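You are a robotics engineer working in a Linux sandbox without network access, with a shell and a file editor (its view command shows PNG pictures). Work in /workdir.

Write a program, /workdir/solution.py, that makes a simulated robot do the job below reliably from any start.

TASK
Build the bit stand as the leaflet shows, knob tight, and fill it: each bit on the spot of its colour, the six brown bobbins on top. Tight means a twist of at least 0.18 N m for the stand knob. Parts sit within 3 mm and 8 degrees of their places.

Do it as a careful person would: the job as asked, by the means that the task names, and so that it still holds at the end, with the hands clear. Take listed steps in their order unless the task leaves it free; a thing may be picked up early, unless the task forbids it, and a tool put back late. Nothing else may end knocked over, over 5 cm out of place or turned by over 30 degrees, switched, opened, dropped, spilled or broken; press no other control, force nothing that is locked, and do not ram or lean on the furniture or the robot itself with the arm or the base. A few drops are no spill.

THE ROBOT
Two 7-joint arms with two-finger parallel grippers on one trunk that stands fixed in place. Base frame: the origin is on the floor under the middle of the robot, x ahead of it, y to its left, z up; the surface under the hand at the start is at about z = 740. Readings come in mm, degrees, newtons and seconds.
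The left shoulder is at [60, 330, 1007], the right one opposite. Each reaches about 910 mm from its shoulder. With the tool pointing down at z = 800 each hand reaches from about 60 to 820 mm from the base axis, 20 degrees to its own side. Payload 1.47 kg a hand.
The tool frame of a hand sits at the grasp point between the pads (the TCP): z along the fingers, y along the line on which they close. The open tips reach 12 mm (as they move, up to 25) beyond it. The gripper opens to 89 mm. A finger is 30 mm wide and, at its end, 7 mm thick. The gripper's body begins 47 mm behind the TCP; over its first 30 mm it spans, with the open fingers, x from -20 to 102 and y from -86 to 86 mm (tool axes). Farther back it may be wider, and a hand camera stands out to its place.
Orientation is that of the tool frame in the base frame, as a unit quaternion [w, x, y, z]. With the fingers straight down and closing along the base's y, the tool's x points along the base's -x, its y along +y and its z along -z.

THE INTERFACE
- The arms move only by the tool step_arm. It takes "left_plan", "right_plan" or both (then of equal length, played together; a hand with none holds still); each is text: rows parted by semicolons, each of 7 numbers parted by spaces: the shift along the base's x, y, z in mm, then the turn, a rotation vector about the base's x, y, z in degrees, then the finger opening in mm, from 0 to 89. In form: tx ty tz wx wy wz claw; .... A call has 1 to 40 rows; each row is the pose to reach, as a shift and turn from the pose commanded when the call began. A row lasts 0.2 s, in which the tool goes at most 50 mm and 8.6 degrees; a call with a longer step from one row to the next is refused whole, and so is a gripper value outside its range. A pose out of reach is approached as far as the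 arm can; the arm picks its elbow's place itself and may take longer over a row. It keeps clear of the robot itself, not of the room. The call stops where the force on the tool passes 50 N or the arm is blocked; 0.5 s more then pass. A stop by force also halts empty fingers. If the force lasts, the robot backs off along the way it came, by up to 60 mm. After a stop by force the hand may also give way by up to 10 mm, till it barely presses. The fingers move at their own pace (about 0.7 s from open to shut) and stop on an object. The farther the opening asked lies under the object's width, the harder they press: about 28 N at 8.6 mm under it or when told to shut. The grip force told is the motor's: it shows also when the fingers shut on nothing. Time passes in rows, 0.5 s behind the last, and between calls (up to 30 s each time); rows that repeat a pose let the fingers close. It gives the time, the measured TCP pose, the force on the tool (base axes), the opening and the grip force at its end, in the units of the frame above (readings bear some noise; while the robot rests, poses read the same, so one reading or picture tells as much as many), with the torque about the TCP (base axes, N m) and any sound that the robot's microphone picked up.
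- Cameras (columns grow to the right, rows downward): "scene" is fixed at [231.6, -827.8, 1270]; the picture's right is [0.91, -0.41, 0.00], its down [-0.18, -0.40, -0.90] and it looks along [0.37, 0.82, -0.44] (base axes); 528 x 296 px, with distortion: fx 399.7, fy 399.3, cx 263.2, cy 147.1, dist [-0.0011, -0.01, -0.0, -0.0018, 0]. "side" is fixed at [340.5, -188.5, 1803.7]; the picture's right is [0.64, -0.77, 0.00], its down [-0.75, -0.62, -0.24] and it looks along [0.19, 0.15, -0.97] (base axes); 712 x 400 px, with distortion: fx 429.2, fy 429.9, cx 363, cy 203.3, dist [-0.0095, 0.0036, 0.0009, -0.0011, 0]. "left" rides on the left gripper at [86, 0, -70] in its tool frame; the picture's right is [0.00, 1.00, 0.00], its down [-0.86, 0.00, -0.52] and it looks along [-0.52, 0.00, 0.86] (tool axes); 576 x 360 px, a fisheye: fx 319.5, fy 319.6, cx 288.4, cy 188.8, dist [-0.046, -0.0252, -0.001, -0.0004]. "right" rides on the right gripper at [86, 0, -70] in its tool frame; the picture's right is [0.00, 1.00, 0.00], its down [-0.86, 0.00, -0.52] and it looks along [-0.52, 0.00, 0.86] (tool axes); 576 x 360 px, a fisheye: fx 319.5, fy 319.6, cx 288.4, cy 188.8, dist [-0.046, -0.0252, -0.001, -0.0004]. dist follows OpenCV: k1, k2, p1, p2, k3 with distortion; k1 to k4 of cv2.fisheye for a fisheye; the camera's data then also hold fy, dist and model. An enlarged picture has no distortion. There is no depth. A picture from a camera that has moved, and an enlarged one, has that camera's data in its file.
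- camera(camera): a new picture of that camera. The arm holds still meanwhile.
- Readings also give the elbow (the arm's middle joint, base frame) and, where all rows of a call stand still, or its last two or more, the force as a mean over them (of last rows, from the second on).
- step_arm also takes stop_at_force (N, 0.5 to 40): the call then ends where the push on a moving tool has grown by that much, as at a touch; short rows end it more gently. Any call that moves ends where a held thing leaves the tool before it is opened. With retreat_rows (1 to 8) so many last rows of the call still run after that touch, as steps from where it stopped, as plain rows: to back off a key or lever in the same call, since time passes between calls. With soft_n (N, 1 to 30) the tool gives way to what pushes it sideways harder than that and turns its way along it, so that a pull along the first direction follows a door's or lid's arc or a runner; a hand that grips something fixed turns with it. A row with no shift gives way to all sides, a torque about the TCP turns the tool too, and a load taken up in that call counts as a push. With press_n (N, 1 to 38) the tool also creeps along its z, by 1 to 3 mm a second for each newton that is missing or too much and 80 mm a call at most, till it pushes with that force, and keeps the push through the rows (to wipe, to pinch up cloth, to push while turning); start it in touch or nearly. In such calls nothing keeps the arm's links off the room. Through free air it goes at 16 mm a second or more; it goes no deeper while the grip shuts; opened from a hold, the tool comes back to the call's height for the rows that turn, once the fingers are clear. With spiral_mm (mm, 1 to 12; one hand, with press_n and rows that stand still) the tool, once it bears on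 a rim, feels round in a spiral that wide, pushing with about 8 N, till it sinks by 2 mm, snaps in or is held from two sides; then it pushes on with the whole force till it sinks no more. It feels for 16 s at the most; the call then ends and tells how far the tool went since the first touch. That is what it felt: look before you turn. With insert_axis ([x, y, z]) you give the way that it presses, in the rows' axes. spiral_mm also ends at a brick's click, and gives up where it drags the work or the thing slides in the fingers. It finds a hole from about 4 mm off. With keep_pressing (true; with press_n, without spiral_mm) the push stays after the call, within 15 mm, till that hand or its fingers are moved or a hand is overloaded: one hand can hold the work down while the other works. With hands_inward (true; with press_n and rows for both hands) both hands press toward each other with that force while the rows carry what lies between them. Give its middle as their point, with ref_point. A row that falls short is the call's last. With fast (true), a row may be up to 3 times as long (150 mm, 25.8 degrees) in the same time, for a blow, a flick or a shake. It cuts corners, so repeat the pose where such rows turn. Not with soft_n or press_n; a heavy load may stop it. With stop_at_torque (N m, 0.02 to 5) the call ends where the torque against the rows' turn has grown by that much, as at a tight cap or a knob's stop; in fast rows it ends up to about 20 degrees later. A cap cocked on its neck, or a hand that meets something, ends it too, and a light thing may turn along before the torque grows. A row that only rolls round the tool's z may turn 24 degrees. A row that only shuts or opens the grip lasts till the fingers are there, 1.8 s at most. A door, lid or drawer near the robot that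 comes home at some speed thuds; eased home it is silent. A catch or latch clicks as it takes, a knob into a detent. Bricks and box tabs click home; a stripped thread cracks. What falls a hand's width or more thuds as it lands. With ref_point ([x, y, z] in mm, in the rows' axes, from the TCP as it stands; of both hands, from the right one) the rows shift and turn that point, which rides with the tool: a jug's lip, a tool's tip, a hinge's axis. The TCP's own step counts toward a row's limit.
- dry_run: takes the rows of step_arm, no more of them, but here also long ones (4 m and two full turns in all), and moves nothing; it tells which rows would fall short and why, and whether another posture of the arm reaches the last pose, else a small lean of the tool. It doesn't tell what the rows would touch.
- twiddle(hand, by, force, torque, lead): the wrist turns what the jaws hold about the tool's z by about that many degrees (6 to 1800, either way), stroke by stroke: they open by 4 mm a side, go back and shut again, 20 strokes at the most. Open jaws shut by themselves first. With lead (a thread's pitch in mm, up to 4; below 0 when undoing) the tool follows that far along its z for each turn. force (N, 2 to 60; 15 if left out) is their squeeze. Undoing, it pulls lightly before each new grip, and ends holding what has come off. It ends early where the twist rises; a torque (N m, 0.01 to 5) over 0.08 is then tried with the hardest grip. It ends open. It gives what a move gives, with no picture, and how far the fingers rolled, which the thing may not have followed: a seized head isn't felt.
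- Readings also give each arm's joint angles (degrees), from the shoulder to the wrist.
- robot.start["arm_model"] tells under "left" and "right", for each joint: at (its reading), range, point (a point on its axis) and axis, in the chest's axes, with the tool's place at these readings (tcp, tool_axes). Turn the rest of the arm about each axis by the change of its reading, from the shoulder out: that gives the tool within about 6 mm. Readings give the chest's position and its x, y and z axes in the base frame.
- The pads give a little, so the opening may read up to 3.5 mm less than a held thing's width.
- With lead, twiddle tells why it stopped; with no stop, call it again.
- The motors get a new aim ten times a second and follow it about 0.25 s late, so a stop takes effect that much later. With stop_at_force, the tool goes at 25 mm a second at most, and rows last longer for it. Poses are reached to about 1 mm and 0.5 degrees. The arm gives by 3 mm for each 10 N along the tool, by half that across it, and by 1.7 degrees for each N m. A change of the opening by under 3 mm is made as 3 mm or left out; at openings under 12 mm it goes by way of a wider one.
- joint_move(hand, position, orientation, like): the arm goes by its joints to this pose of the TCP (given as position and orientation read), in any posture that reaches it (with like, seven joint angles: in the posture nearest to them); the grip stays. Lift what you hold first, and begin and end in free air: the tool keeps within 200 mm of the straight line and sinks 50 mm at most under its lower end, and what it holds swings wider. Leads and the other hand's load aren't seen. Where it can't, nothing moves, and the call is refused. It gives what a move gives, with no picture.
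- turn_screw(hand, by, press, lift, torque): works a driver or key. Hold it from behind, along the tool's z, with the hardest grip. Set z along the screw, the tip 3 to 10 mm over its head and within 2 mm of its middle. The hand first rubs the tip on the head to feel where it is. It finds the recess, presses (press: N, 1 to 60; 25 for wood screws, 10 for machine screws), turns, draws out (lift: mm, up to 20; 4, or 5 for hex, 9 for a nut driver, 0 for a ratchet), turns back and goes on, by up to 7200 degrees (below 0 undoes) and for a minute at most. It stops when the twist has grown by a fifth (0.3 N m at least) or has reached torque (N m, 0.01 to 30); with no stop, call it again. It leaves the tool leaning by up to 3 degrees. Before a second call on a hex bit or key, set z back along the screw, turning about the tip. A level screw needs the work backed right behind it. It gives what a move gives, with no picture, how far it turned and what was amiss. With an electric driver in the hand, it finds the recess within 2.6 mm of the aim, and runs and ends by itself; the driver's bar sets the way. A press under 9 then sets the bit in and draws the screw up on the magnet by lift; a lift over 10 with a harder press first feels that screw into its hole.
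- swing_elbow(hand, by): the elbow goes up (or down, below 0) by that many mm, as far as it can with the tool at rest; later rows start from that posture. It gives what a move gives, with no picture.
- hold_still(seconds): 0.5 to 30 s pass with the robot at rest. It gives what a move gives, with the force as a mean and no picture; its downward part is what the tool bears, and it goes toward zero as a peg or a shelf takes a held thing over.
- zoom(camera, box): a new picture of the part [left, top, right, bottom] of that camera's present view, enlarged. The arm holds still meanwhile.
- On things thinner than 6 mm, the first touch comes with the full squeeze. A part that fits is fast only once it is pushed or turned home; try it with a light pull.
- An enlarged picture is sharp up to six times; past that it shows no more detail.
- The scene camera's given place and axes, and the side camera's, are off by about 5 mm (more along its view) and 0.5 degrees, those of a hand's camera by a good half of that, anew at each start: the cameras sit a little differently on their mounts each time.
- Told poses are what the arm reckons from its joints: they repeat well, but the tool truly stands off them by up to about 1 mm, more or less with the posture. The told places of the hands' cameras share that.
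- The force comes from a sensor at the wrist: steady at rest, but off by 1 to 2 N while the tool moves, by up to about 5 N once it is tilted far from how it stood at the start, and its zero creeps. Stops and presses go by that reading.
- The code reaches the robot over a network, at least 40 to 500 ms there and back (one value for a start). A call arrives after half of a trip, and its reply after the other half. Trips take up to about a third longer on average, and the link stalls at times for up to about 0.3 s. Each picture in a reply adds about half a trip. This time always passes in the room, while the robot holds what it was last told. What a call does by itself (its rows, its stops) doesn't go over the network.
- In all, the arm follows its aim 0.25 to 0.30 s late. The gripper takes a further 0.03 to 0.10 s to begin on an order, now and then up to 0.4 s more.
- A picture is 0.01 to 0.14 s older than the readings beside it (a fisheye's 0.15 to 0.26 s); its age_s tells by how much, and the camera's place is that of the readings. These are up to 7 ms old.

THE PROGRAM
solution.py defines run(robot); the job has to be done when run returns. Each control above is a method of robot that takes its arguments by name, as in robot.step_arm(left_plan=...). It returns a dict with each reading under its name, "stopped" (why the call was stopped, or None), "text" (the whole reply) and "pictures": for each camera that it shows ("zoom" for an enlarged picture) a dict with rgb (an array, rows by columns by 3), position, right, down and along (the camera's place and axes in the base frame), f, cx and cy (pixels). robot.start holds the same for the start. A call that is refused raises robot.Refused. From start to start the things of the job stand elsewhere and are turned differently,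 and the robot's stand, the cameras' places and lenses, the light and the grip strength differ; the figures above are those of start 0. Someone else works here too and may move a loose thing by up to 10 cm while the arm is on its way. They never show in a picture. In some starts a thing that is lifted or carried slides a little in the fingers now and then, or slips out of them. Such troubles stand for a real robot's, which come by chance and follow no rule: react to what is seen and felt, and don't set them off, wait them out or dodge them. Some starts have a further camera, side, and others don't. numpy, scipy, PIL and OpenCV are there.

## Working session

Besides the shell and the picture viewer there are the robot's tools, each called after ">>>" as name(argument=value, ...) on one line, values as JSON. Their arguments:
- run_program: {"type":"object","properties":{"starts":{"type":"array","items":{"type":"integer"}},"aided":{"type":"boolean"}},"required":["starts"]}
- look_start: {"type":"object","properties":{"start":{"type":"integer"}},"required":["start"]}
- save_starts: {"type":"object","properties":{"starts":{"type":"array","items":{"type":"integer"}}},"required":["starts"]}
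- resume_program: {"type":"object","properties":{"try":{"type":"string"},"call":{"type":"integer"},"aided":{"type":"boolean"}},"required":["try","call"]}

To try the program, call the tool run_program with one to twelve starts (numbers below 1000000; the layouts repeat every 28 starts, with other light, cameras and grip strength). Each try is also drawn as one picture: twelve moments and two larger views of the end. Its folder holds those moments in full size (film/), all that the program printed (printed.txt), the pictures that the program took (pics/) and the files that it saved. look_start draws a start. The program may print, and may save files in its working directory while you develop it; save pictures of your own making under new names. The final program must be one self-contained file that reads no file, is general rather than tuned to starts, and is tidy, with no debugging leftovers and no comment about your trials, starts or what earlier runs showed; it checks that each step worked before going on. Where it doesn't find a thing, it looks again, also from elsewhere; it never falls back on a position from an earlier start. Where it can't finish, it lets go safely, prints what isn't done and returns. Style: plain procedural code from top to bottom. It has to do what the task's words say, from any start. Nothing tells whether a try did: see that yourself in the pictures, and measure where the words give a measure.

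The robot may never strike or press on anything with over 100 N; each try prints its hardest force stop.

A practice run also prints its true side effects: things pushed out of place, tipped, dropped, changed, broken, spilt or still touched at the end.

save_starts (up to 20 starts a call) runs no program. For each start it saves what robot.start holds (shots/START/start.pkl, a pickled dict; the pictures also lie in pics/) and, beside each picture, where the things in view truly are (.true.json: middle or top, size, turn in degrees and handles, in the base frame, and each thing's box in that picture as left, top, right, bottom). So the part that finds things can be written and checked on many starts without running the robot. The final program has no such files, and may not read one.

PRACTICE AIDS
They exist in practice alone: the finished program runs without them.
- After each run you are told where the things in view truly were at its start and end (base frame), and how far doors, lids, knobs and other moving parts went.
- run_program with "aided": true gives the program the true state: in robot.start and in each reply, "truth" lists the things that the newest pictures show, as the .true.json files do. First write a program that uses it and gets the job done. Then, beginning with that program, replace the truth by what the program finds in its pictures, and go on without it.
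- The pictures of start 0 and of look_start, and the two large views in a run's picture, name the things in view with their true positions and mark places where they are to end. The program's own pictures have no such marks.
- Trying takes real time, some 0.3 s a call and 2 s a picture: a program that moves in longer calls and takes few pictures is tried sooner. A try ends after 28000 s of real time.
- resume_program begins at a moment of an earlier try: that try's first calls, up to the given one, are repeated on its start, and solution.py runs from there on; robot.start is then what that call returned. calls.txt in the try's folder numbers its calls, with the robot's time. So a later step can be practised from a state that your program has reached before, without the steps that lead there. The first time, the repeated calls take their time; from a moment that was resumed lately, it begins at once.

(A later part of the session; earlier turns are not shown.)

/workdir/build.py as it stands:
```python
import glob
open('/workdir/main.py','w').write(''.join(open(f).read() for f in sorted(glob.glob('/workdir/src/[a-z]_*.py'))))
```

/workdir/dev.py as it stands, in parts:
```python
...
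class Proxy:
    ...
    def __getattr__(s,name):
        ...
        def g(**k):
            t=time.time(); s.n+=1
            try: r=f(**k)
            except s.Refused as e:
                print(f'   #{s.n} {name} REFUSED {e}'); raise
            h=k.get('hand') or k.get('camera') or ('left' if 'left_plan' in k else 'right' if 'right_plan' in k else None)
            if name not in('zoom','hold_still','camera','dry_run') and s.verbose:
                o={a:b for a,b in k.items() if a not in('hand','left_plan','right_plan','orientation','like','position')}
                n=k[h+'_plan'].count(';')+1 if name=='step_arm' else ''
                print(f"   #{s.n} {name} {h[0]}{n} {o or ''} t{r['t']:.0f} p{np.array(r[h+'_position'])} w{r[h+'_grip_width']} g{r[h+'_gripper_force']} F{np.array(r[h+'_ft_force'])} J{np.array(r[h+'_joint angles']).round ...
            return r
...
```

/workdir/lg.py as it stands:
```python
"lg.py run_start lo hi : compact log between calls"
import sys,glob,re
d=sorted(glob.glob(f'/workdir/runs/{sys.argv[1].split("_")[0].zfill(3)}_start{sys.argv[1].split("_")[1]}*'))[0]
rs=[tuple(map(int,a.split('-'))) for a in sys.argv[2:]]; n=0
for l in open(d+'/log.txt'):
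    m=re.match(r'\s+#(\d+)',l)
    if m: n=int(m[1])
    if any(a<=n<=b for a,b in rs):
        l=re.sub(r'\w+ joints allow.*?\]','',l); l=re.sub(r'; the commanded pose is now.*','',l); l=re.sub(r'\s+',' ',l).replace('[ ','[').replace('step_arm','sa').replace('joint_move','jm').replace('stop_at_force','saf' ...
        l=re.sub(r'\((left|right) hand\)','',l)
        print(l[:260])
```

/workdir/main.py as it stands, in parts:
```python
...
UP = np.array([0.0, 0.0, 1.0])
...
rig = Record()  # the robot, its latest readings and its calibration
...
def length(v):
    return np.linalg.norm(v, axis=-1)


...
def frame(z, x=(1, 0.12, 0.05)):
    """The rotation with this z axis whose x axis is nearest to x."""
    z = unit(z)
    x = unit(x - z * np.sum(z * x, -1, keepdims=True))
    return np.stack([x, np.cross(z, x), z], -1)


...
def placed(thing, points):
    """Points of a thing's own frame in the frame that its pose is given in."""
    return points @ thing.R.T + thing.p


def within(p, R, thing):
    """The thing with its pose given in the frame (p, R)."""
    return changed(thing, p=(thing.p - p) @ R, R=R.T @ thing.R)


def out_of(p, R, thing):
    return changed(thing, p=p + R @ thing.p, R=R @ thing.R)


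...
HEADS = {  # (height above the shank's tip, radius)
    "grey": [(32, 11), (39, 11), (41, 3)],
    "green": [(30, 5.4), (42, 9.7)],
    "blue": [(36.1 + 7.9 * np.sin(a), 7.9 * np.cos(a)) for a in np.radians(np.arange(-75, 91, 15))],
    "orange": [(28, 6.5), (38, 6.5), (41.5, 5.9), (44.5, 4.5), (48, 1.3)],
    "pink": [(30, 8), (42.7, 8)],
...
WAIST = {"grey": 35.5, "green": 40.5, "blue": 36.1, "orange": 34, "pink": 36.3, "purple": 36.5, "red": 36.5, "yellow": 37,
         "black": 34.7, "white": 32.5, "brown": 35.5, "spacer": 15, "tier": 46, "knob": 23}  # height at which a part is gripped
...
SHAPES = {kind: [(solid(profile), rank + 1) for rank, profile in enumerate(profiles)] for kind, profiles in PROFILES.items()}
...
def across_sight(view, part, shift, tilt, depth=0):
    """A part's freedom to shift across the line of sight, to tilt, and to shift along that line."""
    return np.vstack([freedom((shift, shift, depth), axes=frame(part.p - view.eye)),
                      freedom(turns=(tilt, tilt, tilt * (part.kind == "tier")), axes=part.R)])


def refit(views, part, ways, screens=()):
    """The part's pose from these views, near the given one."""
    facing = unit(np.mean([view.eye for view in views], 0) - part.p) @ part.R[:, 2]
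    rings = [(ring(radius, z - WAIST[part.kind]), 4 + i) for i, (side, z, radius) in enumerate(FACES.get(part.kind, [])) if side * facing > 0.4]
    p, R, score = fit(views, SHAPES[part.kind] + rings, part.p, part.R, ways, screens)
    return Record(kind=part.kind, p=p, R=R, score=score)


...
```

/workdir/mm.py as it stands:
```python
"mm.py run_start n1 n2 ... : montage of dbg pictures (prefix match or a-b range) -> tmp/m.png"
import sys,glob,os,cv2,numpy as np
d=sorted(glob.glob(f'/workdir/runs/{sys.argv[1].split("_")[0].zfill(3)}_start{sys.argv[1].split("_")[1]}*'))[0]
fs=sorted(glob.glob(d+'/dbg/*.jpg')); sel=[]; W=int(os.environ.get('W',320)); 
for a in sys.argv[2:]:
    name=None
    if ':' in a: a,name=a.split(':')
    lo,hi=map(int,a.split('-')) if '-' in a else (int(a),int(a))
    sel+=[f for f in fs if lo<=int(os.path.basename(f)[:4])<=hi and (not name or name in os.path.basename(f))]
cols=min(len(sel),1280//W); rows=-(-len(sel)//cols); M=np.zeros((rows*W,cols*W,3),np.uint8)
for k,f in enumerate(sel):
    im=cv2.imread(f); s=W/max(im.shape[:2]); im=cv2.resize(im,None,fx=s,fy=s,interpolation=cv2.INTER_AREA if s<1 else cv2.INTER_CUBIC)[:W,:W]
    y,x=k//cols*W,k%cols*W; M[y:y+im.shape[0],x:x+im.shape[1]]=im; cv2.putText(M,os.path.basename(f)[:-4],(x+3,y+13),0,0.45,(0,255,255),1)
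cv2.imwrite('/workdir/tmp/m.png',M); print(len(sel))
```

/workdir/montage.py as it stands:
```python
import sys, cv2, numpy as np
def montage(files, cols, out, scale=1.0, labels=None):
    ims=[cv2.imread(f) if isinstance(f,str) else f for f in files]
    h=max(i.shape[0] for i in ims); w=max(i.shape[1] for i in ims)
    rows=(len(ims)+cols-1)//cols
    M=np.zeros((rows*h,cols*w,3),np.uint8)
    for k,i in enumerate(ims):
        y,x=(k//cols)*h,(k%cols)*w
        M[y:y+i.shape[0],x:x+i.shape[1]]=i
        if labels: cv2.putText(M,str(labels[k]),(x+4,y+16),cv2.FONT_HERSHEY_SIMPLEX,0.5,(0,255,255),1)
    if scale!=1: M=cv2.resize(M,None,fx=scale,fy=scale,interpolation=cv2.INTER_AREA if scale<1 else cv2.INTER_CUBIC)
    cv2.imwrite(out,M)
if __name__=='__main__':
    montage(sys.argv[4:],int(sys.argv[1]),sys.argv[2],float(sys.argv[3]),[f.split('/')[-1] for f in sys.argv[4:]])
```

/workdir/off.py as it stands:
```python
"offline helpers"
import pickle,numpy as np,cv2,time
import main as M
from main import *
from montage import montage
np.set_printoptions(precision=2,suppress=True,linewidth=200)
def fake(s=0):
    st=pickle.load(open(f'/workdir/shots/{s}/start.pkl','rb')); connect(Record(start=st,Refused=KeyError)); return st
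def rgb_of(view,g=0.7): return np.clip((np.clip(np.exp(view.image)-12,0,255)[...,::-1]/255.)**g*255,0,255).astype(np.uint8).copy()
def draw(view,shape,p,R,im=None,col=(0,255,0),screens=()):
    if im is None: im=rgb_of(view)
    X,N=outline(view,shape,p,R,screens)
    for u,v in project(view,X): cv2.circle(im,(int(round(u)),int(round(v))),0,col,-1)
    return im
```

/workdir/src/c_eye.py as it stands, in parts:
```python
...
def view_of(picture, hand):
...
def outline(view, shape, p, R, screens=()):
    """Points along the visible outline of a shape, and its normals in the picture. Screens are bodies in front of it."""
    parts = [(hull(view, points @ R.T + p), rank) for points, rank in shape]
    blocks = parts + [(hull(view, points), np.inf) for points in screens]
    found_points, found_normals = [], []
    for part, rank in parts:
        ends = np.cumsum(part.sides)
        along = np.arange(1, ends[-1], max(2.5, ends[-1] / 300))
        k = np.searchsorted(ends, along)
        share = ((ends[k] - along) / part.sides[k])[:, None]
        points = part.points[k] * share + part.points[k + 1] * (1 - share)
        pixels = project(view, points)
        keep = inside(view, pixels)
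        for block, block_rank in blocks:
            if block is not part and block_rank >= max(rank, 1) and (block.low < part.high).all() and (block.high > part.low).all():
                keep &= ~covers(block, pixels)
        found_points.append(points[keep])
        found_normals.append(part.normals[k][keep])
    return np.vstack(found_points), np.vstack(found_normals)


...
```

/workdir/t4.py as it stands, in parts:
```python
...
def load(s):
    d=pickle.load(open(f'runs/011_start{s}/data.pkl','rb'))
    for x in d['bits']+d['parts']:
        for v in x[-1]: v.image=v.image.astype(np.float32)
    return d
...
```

View /workdir/tmp/m.png

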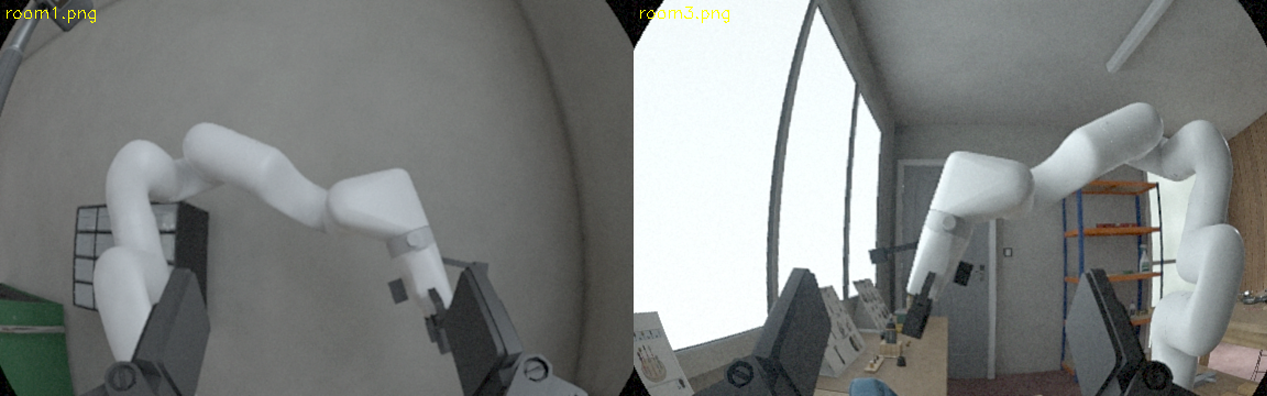

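```bash
cd /workdir && grep -n -E '^(===|[a-z])' runs/012_start0/log.txt | grep -B1 -E 'as it is held|fingers met|does not go|not in its' | grep -v '^--' | cut -d: -f2- | cut -c1-70 | paste - - | head -30; python lg.py 12_0 240-300 
```

```text
=== grey bit call 222 t379 real 450 cpu 78	grey bit: the grey bit does not go into its socket
=== blue bit call 419 t661 real 804 cpu 103	blue bit: the blue bit cannot be fitted as it is held
=== blue bit call 525 t823 real 939 cpu 123	blue bit: the fingers met something beside the blue part
=== blue bit call 571 t892 real 992 cpu 128	blue bit: the fingers met something beside the blue part
=== pink bit call 822 t1334 real 1474 cpu 174	pink bit: the pink bit does not go into its socket
=== red bit call 1149 t1856 real 2096 cpu 242	red bit: the fingers met something beside the red part
=== red bit call 1211 t1955 real 2214 cpu 255	red bit: the red bit does not go into its socket
in place yellow bit [ 0.9  -0.2   4.35] [-0.04  0.02  1.  ] 0.28400772	yellow bit: the yellow bit is not in its place
=== black bit call 1470 t2297 real 2671 cpu 275	black bit: the black bit cannot be fitted as it is held
=== black bit call 1605 t2514 real 2948 cpu 305	black bit: the black bit cannot be fitted as it is held
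=== black bit call 1672 t2619 real 3089 cpu 321	black bit: the black bit cannot be fitted as it is held
=== black bit call 1705 t2673 real 3167 cpu 329	black bit: the fingers met something beside the black part
=== spacer call 1827 t2864 real 3391 cpu 348	spacer: the spacer cannot be fitted as it is held
=== spacer call 1855 t2906 real 3448 cpu 351	spacer: the fingers met something beside the spacer part
=== spacer call 1879 t2942 real 3495 cpu 357	spacer: the spacer cannot be fitted as it is held
=== spacer call 1907 t2985 real 3550 cpu 360	spacer: the spacer cannot be fitted as it is held
=== spacer call 1940 t3039 real 3624 cpu 367	spacer: the spacer cannot be fitted as it is held
=== spacer call 1974 t3092 real 3690 cpu 373	spacer: the spacer cannot be fitted as it is held
=== spacer call 2007 t3143 real 3749 cpu 380	spacer: the fingers met something beside the spacer part
=== spacer call 2031 t3179 real 3794 cpu 387	spacer: the fingers met something beside the spacer part
=== spacer call 2049 t3204 real 3826 cpu 389	spacer: the spacer cannot be fitted as it is held
=== spacer call 2076 t3245 real 3884 cpu 391	spacer: the spacer cannot be fitted as it is held
=== tier call 2109 t3297 real 3952 cpu 398	tier: the tier cannot be fitted as it is held
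in place tier [ 0.76 -0.97 -6.01] [-0.05  0.01  1.  ] 0.27385303378105	tier: the tier is not in its place
in place knob [-0.63  5.49  0.51] [ 0.01 -0.    1.  ] 0.65800338983535	knob: the knob is not in its place
 #241 sa l1 t413 p[705.8 90.6 803.1] w26.8 g0.0 F[-1. 0.2 -0.3] J[4 42 12 96 82 29 -112] 
 fit pick n[240, 243] d[0.92 2.43 -2.44] t[0.25 0.56 -4.24] s0.55 
 #244 sa l1 t415 p[708.8 92.8 800.3] w26.8 g0.0 F[-1.3 0.3 -0.3] J[4 44 10 94 76 33 -109] 
 #245 sa l12 {'saf': 3} t419 p[708.3 93.8 778.2] w26.4 g0.0 F[-1.4 0. 0.7] J[4 47 11 93 78 32 -112] STOP row 12 : touch; the commanded pose now lies on the row's line, as far along as the tool got |row 12 : touch; the commanded pose now lies on the row's line,
 #246 sa l3 t420 p[708.2 93.8 778.1] w21.6 g28.2 F[-0.9 -0.1 -0.1] J[4 47 11 93 78 32 -112] 
 #247 sa l2 t422 p[708.2 93.9 827.7] w21.6 g27.5 F[-0.7 0. -0.1] J[4 40 10 95 74 34 -105] 
 fit check_grip n[249] d[0.16 -0.24 0.02] t[-0.91 -0.47 -0.8 ] s0.65 
 fit check_grip n[249] d[0.19 0.12 -0.03] t[1.13 0.69 -0.69] s0.57 
 grip <kind=grey p=[-10.34 -0.23 21.82] R=[-0.57 -0.03 -0.82] lean=35 station=0.00 hand=left> 
 #250 sa l4 t424 p[707.6 94.1 974.6] w21.6 g28.6 F[-0.5 -0.2 -0.6] J[6 26 6 95 61 42 -85] 
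 #251 jm l t427 p[637.2 -76. 975.6] w21.6 g27.9 F[-0.3 0. -0.1] J[50 48 -10 52 -28 77 -88] 
 #252 sa l3 t429 p[652.1 -92.4 871.2] w21.6 g28.1 F[-0.9 0.2 -0.6] J[50 59 -9 51 -29 69 -83] 
 fit check_grip n[254] d[0.01 -0.05 -0.17] t[-2.51 0.9 -0.01] s0.71 
 fit check_grip n[254] d[0.09 -0.1 0. ] t[0.32 0.05 -0.01] s0.63 
 grip <kind=grey p=[-10.22 -0.4 21.95] R=[-0.6 -0.01 -0.8 ] lean=35 station=0.00 hand=left> 
 fit sight_socket n[254] d[0.16 1.05 0.77] t[0. 0. -0.31] s0.81 
 #255 sa l1 t433 p[652.4 -92.5 853.8] w21.6 g28.1 F[-0.8 0.3 -0.4] J[50 62 -10 49 -30 70 -82] 
 #256 sa l10 {'saf': 3} t435 p[652.2 -92.1 834. ] w21.6 g28.7 F[-0.5 0.3 -0.4] J[50 63 -10 50 -30 68 -81] 
 fit check_grip n[258] d[-0.35 0.43 0.04] t[0.34 0.04 0. ] s0.70 
 fit check_grip n[258] d[-0. 0. -0.] t[-0.27 0.31 0. ] s0.63 
 grip <kind=grey p=[-10.26 0.16 21.92] R=[-0.6 -0.02 -0.8 ] lean=35 station=0.00 hand=left> 
 fit sight_socket n[254, 258] d[0.07 0.02 -0.01] t[0. 0. -0.05] s0.78 
 fit insert_bit n[258] d[0.15 -0.08 0.15] t[0. 0. 0.] s0.75 
 #259 sa l1 t438 p[653. -92.7 832.9] w21.6 g27.5 F[-0.6 -0.1 -0.4] J[50 63 -10 50 -30 68 -81] 
 fit check_grip n[261] d[0.11 -0.14 -0.02] t[0.2 -0.44 -0. ] s0.70 
 fit check_grip n[261] d[-0.02 0.02 -0. ] t[-1.55 1.82 -0. ] s0.63 
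 grip <kind=grey p=[-10.25 0.01 21.93] R=[-0.63 -0.01 -0.78] lean=35 station=0.00 hand=left> 
 fit insert_bit n[261] d[0.1 0.01 0.2 ] t[0. 0. 0.] s0.76 
 #262 sa l1 t440 p[652.2 -92.3 832.5] w21.6 g28.0 F[-0.6 0.3 -0.5] J[52 63 -12 51 -32 68 -79] 
 fit check_grip n[264] d[-0.06 0.08 0.01] t[1.67 -1.66 0.01] s0.71 
 fit check_grip n[264] d[0.02 -0.02 0. ] t[-0.14 0.29 0. ] s0.62 
 grip <kind=grey p=[-10.25 0.08 21.93] R=[-0.6 -0.02 -0.8 ] lean=35 station=0.00 hand=left> 
 fit insert_bit n[264] d[-0.09 0.06 -0.07] t[0. 0. 0.] s0.76 
 #265 sa l1 t443 p[652.4 -92.3 833. ] w21.6 g28.1 F[-0.7 0. -0.7] J[51 62 -10 51 -31 67 -80] 
 fit check_grip n[267] d[0.06 -0.08 -0.03] t[-0.2 -0.47 0. ] s0.71 
 fit check_grip n[267] d[0.02 -0.02 0. ] t[-1.13 1.28 -0.02] s0.62 
 grip <kind=grey p=[-10.23 -0.05 21.95] R=[-0.62 -0.01 -0.78] lean=35 station=0.00 hand=left> 
 fit insert_bit n[267] d[-0.05 -0.03 -0.15] t[0. 0. 0.] s0.77 
 #268 sa l1 t445 p[651.8 -91.6 832.5] w21.6 g27.9 F[-0.8 0.6 -0.3] J[51 63 -11 50 -31 68 -80] 
 fit check_grip n[270] d[-0.01 0.01 0.03] t[1.2 -1.34 -0. ] s0.69 
 fit check_grip n[270] d[-0.04 0.04 -0. ] t[-1.13 1.17 -0. ] s0.63 
 grip <kind=grey p=[-10.25 0.02 21.93] R=[-0.62 -0.01 -0.78] lean=35 station=0.00 hand=left> 
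 fit insert_bit n[270] d[0.01 -0.01 -0.01] t[0. 0. 0.] s0.77 
 #271 sa l1 t447 p[652.6 -92.2 832.4] w21.6 g28.3 F[-1.2 0.4 -0.6] J[51 64 -11 48 -31 69 -81] 
 fit check_grip n[273] d[-0.08 0.1 0.03] t[1.44 -1.02 -0.01] s0.71 
 fit check_grip n[273] d[-0. 0. -0.] t[-0.62 0.7 0.01] s0.63 
 grip <kind=grey p=[-10.27 0.15 21.91] R=[-0.61 -0.02 -0.79] lean=35 station=0.00 hand=left> 
 fit insert_bit n[273] d[0.03 0.09 0.21] t[0. 0. 0.] s0.73 
 #274 sa l9 {'saf': 3} t450 p[652.7 -92.8 829.4] w21.6 g28.1 F[-0.4 0.3 0.2] J[51 64 -11 48 -31 69 -81] STOP row 4 : touch; the commanded pose now lies on the row's line, as far along as the tool got |row 4 : touch; the commanded pose now lies on the row's lin
 fit check_grip n[276] d[0.1 -0.12 -0.07] t[0.1 -0.7 -0.01] s0.72 
 fit check_grip n[276] d[-0.05 0.06 -0. ] t[-1.38 1.34 0.01] s0.66 
 grip <kind=grey p=[-10.22 0.07 21.96] R=[-0.63 -0.01 -0.78] lean=35 station=0.00 hand=left> 
 #277 sa l1 t452 p[652.7 -92.4 833.5] w21.6 g28.2 F[-1. 0. -0.6] J[51 64 -11 48 -31 69 -81] 
 fit check_grip n[279] d[-0.03 0.05 0.12] t[1.79 -1.15 -0.02] s0.70 
 fit check_grip n[279] d[0.01 -0.01 0. ] t[-0.46 0.57 0.01] s0.63 
 grip <kind=grey p=[-10.56 0.11 22.28] R=[-0.61 -0.02 -0.79] lean=35 station=0.00 hand=left> 
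 fit insert_bit n[279] d[-0.05 -0.05 -0.19] t[0. 0. 0.] s0.76 
 #280 sa l1 t454 p[651.6 -92.1 832.6] w21.6 g27.7 F[-0.8 0.3 -0.7] J[51 62 -10 52 -31 66 -80] 
 fit check_grip n[282] d[-0.02 0.04 0.09] t[0.56 -0.76 0.01] s0.71 
 fit check_grip n[282] d[-0. 0. -0.] t[-0.43 0.46 -0. ] s0.64 
 grip <kind=grey p=[-10.63 0.16 22.21] R=[-0.61 -0.02 -0.8 ] lean=35 station=0.00 hand=left> 
 fit insert_bit n[282] d[0.06 -0.17 -0.15] t[0. 0. 0.] s0.75 
 #283 sa l9 {'saf': 3} t458 p[651.5 -92.5 829.6] w21.6 g27.8 F[-0.6 0.1 0.3] J[51 62 -10 52 -31 66 -80] STOP row 5 : touch; the commanded pose now lies on the row's line, as far along as the tool got |row 5 : touch; the commanded pose now lies on the row's lin
 fit check_grip n[285] d[0.07 -0.08 -0.01] t[0.5 -0.57 0.01] s0.71 
 fit check_grip n[285] d[0.08 -0.09 0. ] t[-0.85 1.37 -0.01] s0.64 
 grip <kind=grey p=[-10.62 -0.07 22.22] R=[-0.62 -0.02 -0.79] lean=35 station=0.00 hand=left> 
 #286 sa l1 t460 p[651.7 -92.6 833.8] w21.6 g27.9 F[-1. 0.4 -0.8] J[51 62 -10 52 -31 67 -80] 
 fit check_grip n[288] d[-0.1 0.18 0.32] t[1.07 -1.66 0.01] s0.71 
 fit check_grip n[288] d[0. -0. 0.] t[-0.54 0.63 -0.01] s0.63 
 grip <kind=grey p=[-11.62 0.12 23.22] R=[-0.6 -0.02 -0.8 ] lean=35 station=0.00 hand=left> 
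 fit insert_bit n[288] d[0. 0.08 0.13] t[0. 0. 0.] s0.77 
 #289 sa l1 t462 p[651.2 -93.6 832.6] w21.6 g28.4 F[-0.7 0.2 -0.3] J[51 63 -10 50 -31 68 -81] 
 fit check_grip n[291] d[-0.02 0.03 0.04] t[0.54 -0.72 -0. ] s0.70 
 fit check_grip n[291] d[0. -0. 0.] t[-0.13 0.15 -0. ] s0.62 
 grip <kind=grey p=[-11.64 0.15 23.19] R=[-0.59 -0.02 -0.81] lean=35 station=0.00 hand=left> 
 fit insert_bit n[291] d[-0.07 0.17 0.14] t[0. 0. 0.] s0.72 
 #292 sa l9 {'saf': 3} t465 p[651.1 -93.8 829.6] w21.6 g28.0 F[-0.9 0.2 0. ] J[51 63 -10 50 -31 67 -80] STOP row 5 : touch; the commanded pose now lies on the row's line, as far along as the tool got |row 5 : touch; the commanded pose now lies on the row's lin
 fit check_grip n[294] d[-0.01 0.01 -0. ] t[0.05 -0.1 -0. ] s0.71 
 fit check_grip n[294] d[0. -0. 0.] t[-0.02 0.04 0. ] s0.64 
 grip <kind=grey p=[-11.64 0.16 23.19] R=[-0.59 -0.02 -0.81] lean=35 station=0.00 hand=left> 
 #295 sa l1 t467 p[651.2 -93.6 833.8] w21.6 g27.8 F[-0.8 0.9 -0.9] J[51 63 -10 50 -31 68 -81] 
grey bit: the grey bit does not go into its socket 
 #296 sa l4 t469 p[634.9 -76.1 972.9] w21.6 g28.4 F[-0.6 1. -1.4] J[51 49 -9 52 -30 77 -87] 
 #297 jm l t472 p[380. -70. 974.1] w21.6 g28.0 F[-0.9 0.6 -0.9] J[52 8 0 106 0 66 0] 
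 #298 sa l4 t473 p[379.9 -70.5 850.2] w21.6 g27.8 F[-0.4 0. -0.8] J[51 16 0 117 0 47 1] 
 #299 sa l12 {'saf': 2} t477 p[379.6 -70. 787. ] w21.6 g27.8 F[-0.9 0.6 -0.6] J[51 23 1 119 -1 38 1] STOP row 10 : touch; the commanded pose now lies on the row's line, as far along as the tool got |row 10 : touch; the commanded pose now lies on the row's line
 #300 sa l3 t478 p[379.6 -70.1 787.3] w27.1 g0.0 F[-0.8 0.3 -0.7] J[51 23 1 119 -1 38 1] 
```

```bash
cd /workdir && W=426 python mm.py 12_0 249 254 258 273 276 282 285 291 294
```

```text
9
```

View /workdir/tmp/m.png

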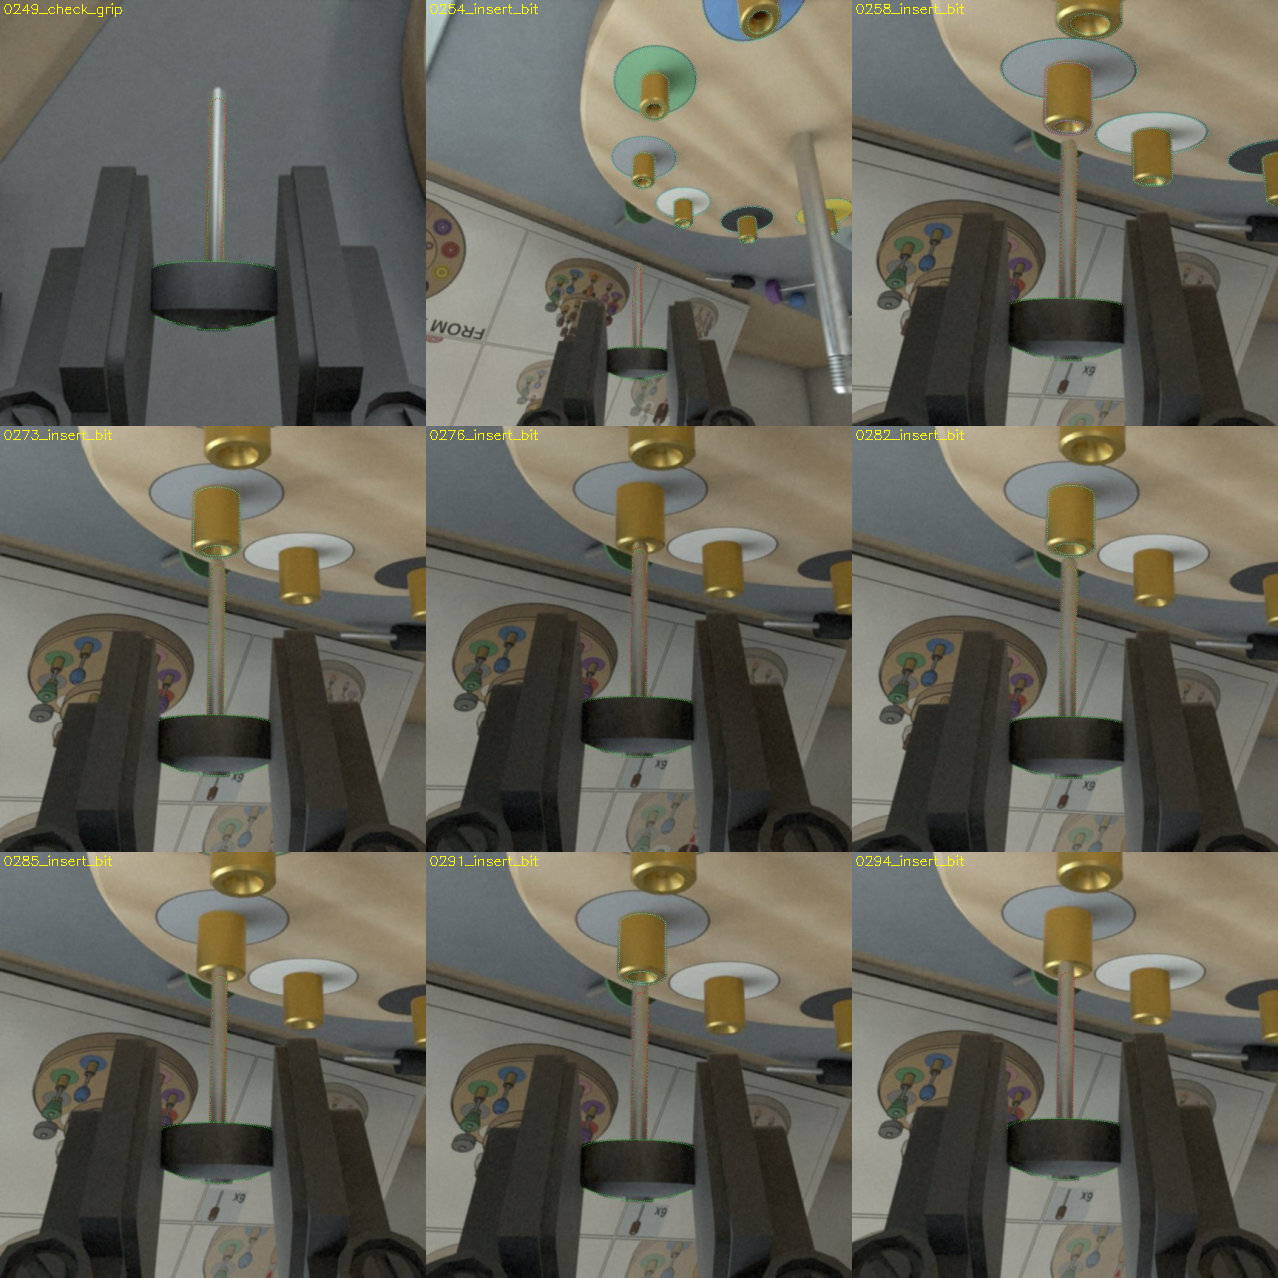

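```bash
cd /workdir && ls runs/012_start0/ ; ls runs/012_start0/pics | wc -l; ls runs/012_start0/pics | sed -n '1,12p;100,104p' | tr '\n' ' '; du -sh runs/012_start0/pics; sed -n '240,252p' runs/012_start0/calls.txt | cut -c1-150; cat runs/012_start0/pics/$(ls runs/012_start0/pics | grep zoom.json | head -1); df -h /workdir | tail -1
```

```text
calls.txt
dbg
film
film.png
log.txt
pics
printed.txt
solution.py
state
1580
000_left.json 000_left.png 000_right.json 000_right.png 000_scene.json 000_scene.png 000_side.json 000_side.png 005_zoom.json 005_zoom.png 008_zoom.json 008_zoom.png 1089_zoom.png 1092_zoom.json 1092_zoom.png 1095_zoom.json 1095_zoom.png 349M	runs/012_start0/pics
240 412.0 s zoom
241 413.1 s step_arm
242 414.3 s hold_still
243 414.4 s zoom
244 415.4 s step_arm
245 418.8 s step_arm
246 420.4 s step_arm
247 421.5 s step_arm
248 422.7 s hold_still
249 422.8 s zoom
250 424.4 s step_arm
251 427.4 s joint_move
252 429.4 s step_arm
{"position": [480.2, 198.2, 1084.7], "right": [-0.3032, -0.9529, -0.0005], "down": [-0.9529, 0.3032, -0.0004], "along": [0.0005, 0.0003, -1.0], "f": 1968.3, "cx": 283.8, "cy": 292.7, "age_s": 0.166}/dev/vda        252G  3.4G   78G   5% /
```

```bash
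cd /workdir && python - <<'EOF'
s=open('src/c_eye.py').read()
s=s.replace('''        ends = np.cumsum(part.sides)
        along = np.arange(1, ends[-1], max(2.5, ends[-1] / 300))
        k = np.searchsorted(ends, along)
        share = ((ends[k] - along) / part.sides[k])[:, None]
''','''        bends = length(np.roll(part.normals, 1, 0) - np.roll(part.normals, -1, 0))
        weights = part.sides + bends * part.sides.sum() / 30
        ends = np.cumsum(weights)
        along = np.arange(1, ends[-1], max(3, ends[-1] / 300))
        k = np.searchsorted(ends, along)
        share = ((ends[k] - along) / weights[k])[:, None]
''')
s=s.replace('''"""Points along the visible outline of a shape, and its normals in the picture. Screens are bodies in front of it."""''','''"""Points along a shape's visible outline, denser where it bends, and its normals in the picture. Screens stand before it."""''')
open('src/c_eye.py','w').write(s)
s=open('off.py').read()
s+='''
import glob,json,re
from PIL import Image
def rundir(tag): return sorted(glob.glob(f'/workdir/runs/{tag.split("_")[0].zfill(3)}_start{tag.split("_")[1]}*'))[0]
def restore(tag,n):
    d=rundir(tag); ks=sorted(int(f.split('/')[-1][:-4]) for f in glob.glob(d+'/state/*.pkl')); k=max([k for k in ks if k<=n] or ks[:1])
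    w,r=pickle.load(open(f'{d}/state/{k}.pkl','rb')); vars(world).update(w); vars(rig).update(r)
def picture(tag,n,hand,width):
    f=f'{rundir(tag)}/pics/{n+1:03d}_zoom'; pic=json.load(open(f+'.json')); pic['rgb']=np.array(Image.open(f+'.png').convert('RGB'))
    rig.readings[hand+'_grip_width']=width; v=view_of(pic,hand); v.n=n; return v
def nums(s): return np.array(s.split(),float)
def sheet(ims,W=320,labels=None,out='/workdir/tmp/m.png'):
    ims=[cv2.resize(im,None,fx=W/max(im.shape[:2]),fy=W/max(im.shape[:2]),interpolation=cv2.INTER_AREA) for im in ims]; montage(ims,min(len(ims),1280//W),out,1,labels)
'''
open('off.py','w').write(s)
EOF
python build.py; cat > t17.py <<'EOF'
from off import *
import sys
fake(0); ims=[];lab=[]
for tag in ('12_0','12_2'):
    restore(tag,100); L=open(rundir(tag)+'/log.txt').read().split('\n'); last=None; cnt={}
    for i,l in enumerate(L):
        m=re.match(r'\s+grip <kind=(\w+) p=\[(.*?)\] R=\[(.*?)\] lean=(\S+) station=(\S+) hand=(\w+)',l)
        if not m or m[1] not in HEADS: continue
        j=i-1
        while '#' not in L[j]: j-=1
        if 'fit pick' not in ''.join(L[j-5:j]) or not 15<float(m[4])<40: continue
        n=int(re.search(r'n\[(\d+)',L[i-1])[1]); w=float(re.search(r' w([\d.]+)',L[j])[1])
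        cnt[m[1]]=cnt.get(m[1],0)+1
        if cnt[m[1]]>2: continue
        v=picture(tag,n,m[6],w); part=out_of(v.tcp,v.tool,Record(kind=m[1],p=nums(m[2]),R=frame(nums(m[3]))))
        out=[]
        for dep in (0,5):
            s=part
            for _ in range(2): s=refit([v],s,across_sight(v,s,1,4,dep))
            h=within(v.tcp,v.tool,s); tip=placed(h,-WAIST[m[1]]*UP); out.append(f'p{h.p} lean {np.degrees(np.arctan2(-h.R[0,2],-h.R[2,2])):.1f} tip{tip} s{s.score:.2f}')
            if dep==0: ims.append(draw(v,SHAPES[m[1]],s.p,s.R)); lab.append(f'{tag} {n}')
        print(tag,n,m[1],m[4],w,'old %.1f'%np.degrees(np.arctan2(-nums(m[3])[0],-nums(m[3])[2])),*out)
sheet(ims[:12],320,lab)
EOF
python t17.py
```

```text
Traceback (most recent call last):
  File "/workdir/t17.py", line 15, in <module>
    v=picture(tag,n,m[6],w); part=out_of(v.tcp,v.tool,Record(kind=m[1],p=nums(m[2]),R=frame(nums(m[3]))))
  File "/workdir/off.py", line 23, in picture
    f=f'{rundir(tag)}/pics/{n+1:03d}_zoom'; pic=json.load(open(f+'.json')); pic['rgb']=np.array(Image.open(f+'.png').convert('RGB'))
                                                          ~~~~^^^^^^^^^^^
FileNotFoundError: [Errno 2] No such file or directory: '/workdir/runs/012_start0/pics/250_zoom.json'
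```

View /workdir/tmp/m.png

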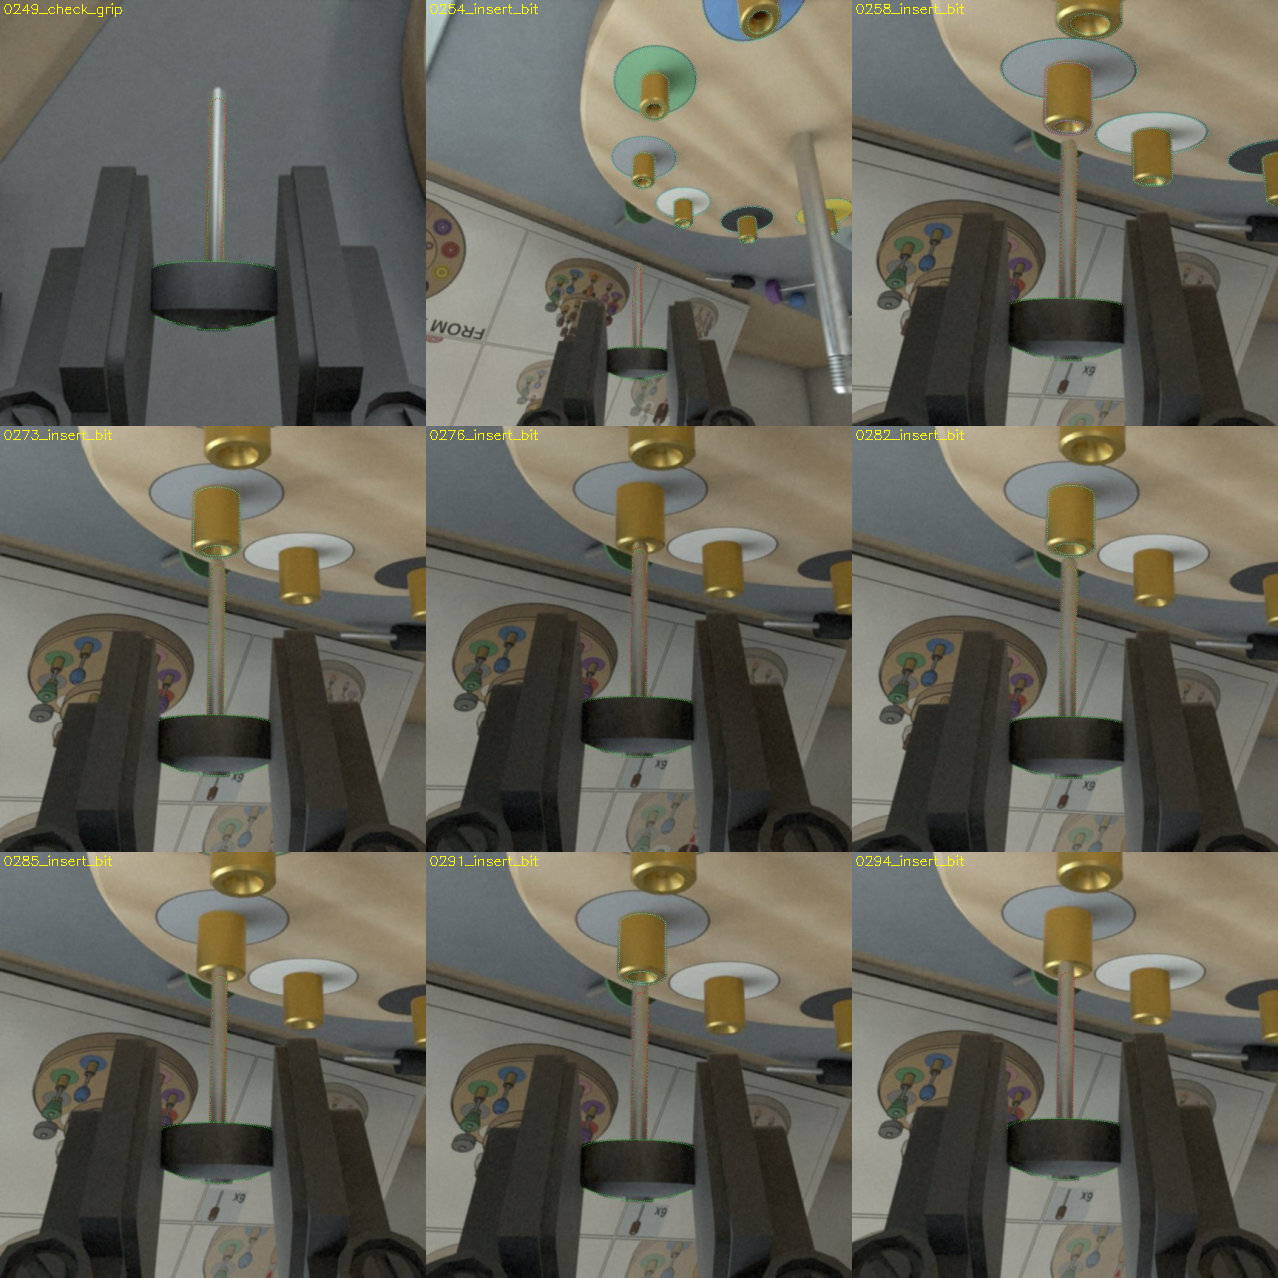

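```bash
cd /workdir && python - <<'EOF'
s=open('off.py').read()
s=s.replace("""    f=f'{rundir(tag)}/pics/{n+1:03d}_zoom';""","""    zs=[int(l.split()[0]) for l in open(rundir(tag)+'/calls.txt') if l.split()[-1]=='zoom']; fs=sorted(glob.glob(rundir(tag)+'/pics/*_zoom.json'),key=lambda f:int(f.split('/')[-1].split('_')[0]))
    f=fs[zs.index(n)][:-5];""")
open('off.py','w').write(s)
EOF
python t17.py
```

```text
12_0 249 grey 35 21.6 old 34.8 p[-10.35  -0.01  21.81] lean 36.1 tip[10.54  0.75 50.5 ] s0.60 p[-6.65  0.02 18.38] lean 38.1 tip[15.25  0.57 46.32] s0.67
12_0 398 green 30 18.4 old 29.9 p[-8.89 -0.03 19.1 ] lean 30.2 tip[11.5  -0.3  54.09] s0.80 p[-8.97 -0.03 19.18] lean 30.2 tip[11.42 -0.3  54.17] s0.79
12_0 440 blue 25 15.1 old 25.3 p[-12.58   0.03  17.85] lean 25.0 tip[ 2.7   0.23 50.55] s0.75 p[-13.06   0.02  18.27] lean 25.5 tip[ 2.5   0.21 50.85] s0.75
12_0 499 blue 25 15.1 old 25.5 p[-10.78  -0.06  21.67] lean 25.4 tip[ 4.67  1.65 54.25] s0.82 p[-10.72  -0.06  21.61] lean 25.3 tip[ 4.69  1.65 54.22] s0.82Traceback (most recent call last):
  File "/workdir/t17.py", line 15, in <module>
    v=picture(tag,n,m[6],w); part=out_of(v.tcp,v.tool,Record(kind=m[1],p=nums(m[2]),R=frame(nums(m[3]))))
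  File "/workdir/off.py", line 24, in picture
    f=fs[zs.index(n)][:-5]; pic=json.load(open(f+'.json')); pic['rgb']=np.array(Image.open(f+'.png').convert('RGB'))
         ~~~~~~~~^^^
ValueError: 843 is not in list
```

```bash
cd /workdir && python - <<'EOF'
s=open('off.py').read()
s=s.replace("""    f=fs[zs.index(n)][:-5];""","""    f=fs[zs.index(n-(tag[:2]=='12')*sum(int(k)<n for k in re.findall(r'#(\\d+) \\w+ REFUSED',open(rundir(tag)+'/log.txt').read())))][:-5];""")
open('off.py','w').write(s)
s=open('dev.py').read()
s=s.replace("REFUSED {e}'); raise","REFUSED {e}'); s.n-=1; raise")
open('dev.py','w').write(s)
EOF
python t17.py
```

```text
12_0 249 grey 35 21.6 old 34.8 p[-10.35  -0.01  21.81] lean 36.1 tip[10.54  0.75 50.5 ] s0.60 p[-6.65  0.02 18.38] lean 38.1 tip[15.25  0.57 46.32] s0.67
12_0 398 green 30 18.4 old 29.9 p[-8.89 -0.03 19.1 ] lean 30.2 tip[11.5  -0.3  54.09] s0.80 p[-8.97 -0.03 19.18] lean 30.2 tip[11.42 -0.3  54.17] s0.79
12_0 440 blue 25 15.1 old 25.3 p[-12.58   0.03  17.85] lean 25.0 tip[ 2.7   0.23 50.55] s0.75 p[-13.06   0.02  18.27] lean 25.5 tip[ 2.5   0.21 50.85] s0.75
12_0 499 blue 25 15.1 old 25.5 p[-10.78  -0.06  21.67] lean 25.4 tip[ 4.67  1.65 54.25] s0.82 p[-10.72  -0.06  21.61] lean 25.3 tip[ 4.69  1.65 54.22] s0.82
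12_0 843 pink 30 15.6 old 36.1 p[-15.13   0.34  18.27] lean 34.0 tip[ 5.15 -0.54 48.37] s0.76 p[-13.74   0.39  16.98] lean 34.1 tip[ 6.61 -0.42 47.03] s0.80
12_0 1238 red 35 18.8 old 34.8 p[-14.61   0.35  19.  ] lean 35.9 tip[ 6.79  0.04 48.57] s0.76 p[-15.31   0.3   19.66] lean 35.8 tip[ 6.05 -0.05 49.26] s0.77
12_0 1318 yellow 35 20.8 old 35.3 p[-12.1   -0.11  20.78] lean 35.2 tip[ 9.24 -0.31 51.01] s0.80 p[-12.05  -0.1   20.74] lean 35.2 tip[ 9.28 -0.31 50.96] s0.80
12_0 1424 yellow 35 20.8 old 35.3 p[-13.14   0.15  23.17] lean 35.5 tip[ 8.35 -0.32 53.29] s0.65 p[-13.36   0.12  23.39] lean 35.5 tip[ 8.13 -0.3  53.51] s0.66
12_0 1463 black 35 11.5 old 35.3 p[-11.83  -0.04  21.1 ] lean 35.7 tip[ 8.4  -0.11 49.29] s0.80 p[-12.08  -0.03  21.34] lean 35.7 tip[ 8.17 -0.11 49.52] s0.80
12_0 1497 black 35 11.5 old 36.1 p[-12.01  -0.02  20.97] lean 36.2 tip[ 8.5  -0.24 48.96] s0.82 p[-11.99  -0.02  20.95] lean 36.2 tip[ 8.51 -0.24 48.94] s0.82
12_0 3123 brown 35 12.4 old 35.3 p[-11.59   0.25  20.44] lean 35.0 tip[ 8.77 -0.21 49.52] s0.84 p[-11.34   0.25  20.19] lean 35.0 tip[ 9.   -0.21 49.28] s0.85
12_2 212 grey 35 21.2 old 34.0 p[-6.72  0.19 19.08] lean 34.7 tip[13.47  0.12 48.28] s0.66 p[-5.47  0.22 17.85] lean 35.2 tip[14.99  0.04 46.86] s0.70
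12_2 439 green 30 18.7 old 30.7 p[-6.04 -0.03 13.57] lean 30.6 tip[14.59  0.06 48.43] s0.70 p[-6.11 -0.05 13.66] lean 30.5 tip[14.46  0.08 48.55] s0.71
12_2 479 green 25 18.4 old 24.8 p[-10.99  -0.06  15.46] lean 24.8 tip[ 5.98  0.32 52.23] s0.83 p[-10.93  -0.07  15.41] lean 24.7 tip[ 6.02  0.32 52.19] s0.83
12_2 784 blue 30 15.5 old 26.8 p[-10.73  -0.05  19.93] lean 27.0 tip[ 5.66 -1.03 52.08] s0.81 p[-11.11  -0.06  20.3 ] lean 27.4 tip[ 5.49 -1.03 52.34] s0.81
12_2 849 blue 25 15.1 old 23.7 p[-9.92  0.03 20.57] lean 23.9 tip[ 4.69  0.24 53.59] s0.81 p[-10.89   0.02  21.52] lean 24.9 tip[ 4.3   0.26 54.27] s0.82
12_2 1000 orange 35 12.2 old 36.1 p[-11.32   0.07  20.17] lean 36.5 tip[ 8.9   0.26 47.5 ] s0.77 p[-11.69   0.06  20.53] lean 36.5 tip[ 8.53  0.22 47.87] s0.79
12_2 1143 pink 35 15.5 old 35.3 p[-10.42  -0.09  18.16] lean 35.5 tip[10.67 -0.4  47.7 ] s0.77 p[-12.62  -0.17  20.67] lean 37.7 tip[ 9.58 -0.44 49.39] s0.79
12_2 1201 pink 30 15.5 old 30.2 p[-9.4  -0.26 21.17] lean 30.4 tip[ 8.95 -0.03 52.49] s0.76 p[-9.92 -0.24 21.68] lean 30.6 tip[ 8.56 -0.06 52.93] s0.77
12_2 1229 purple 35 21.2 old 36.1 p[-6.18 -0.11 19.14] lean 35.8 tip[15.15 -0.27 48.77] s0.82 p[-5.9  -0.12 18.87] lean 35.7 tip[15.42 -0.24 48.49] s0.82
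12_2 1282 purple 35 21.2 old 36.1 p[-6.3  -0.13 20.39] lean 35.8 tip[15.05 -0.1  50.  ] s0.81 p[-5.83 -0.16 19.92] lean 35.9 tip[15.56 -0.06 49.49] s0.83
12_2 1859 black 35 11.5 old 36.4 p[-11.41  -0.07  20.55] lean 36.3 tip[ 9.11 -0.5  48.52] s0.82 p[-11.25  -0.07  20.41] lean 36.3 tip[ 9.29 -0.49 48.37] s0.82
12_2 1909 white 35 11.2 old 34.8 p[-11.18   0.39  18.04] lean 35.3 tip[ 7.62 -0.49 44.54] s0.51 p[-17.23   0.01  24.99] lean 41.7 tip[ 4.38 -0.21 49.26] s0.64
12_2 1943 white 35 11.2 old 34.8 p[-10.76  -0.99  19.83] lean 36.0 tip[ 8.35 -0.58 46.11] s0.48 p[-22.52  -0.16  30.69] lean 25.7 tip[-8.43 -0.02 59.97] s0.60
```

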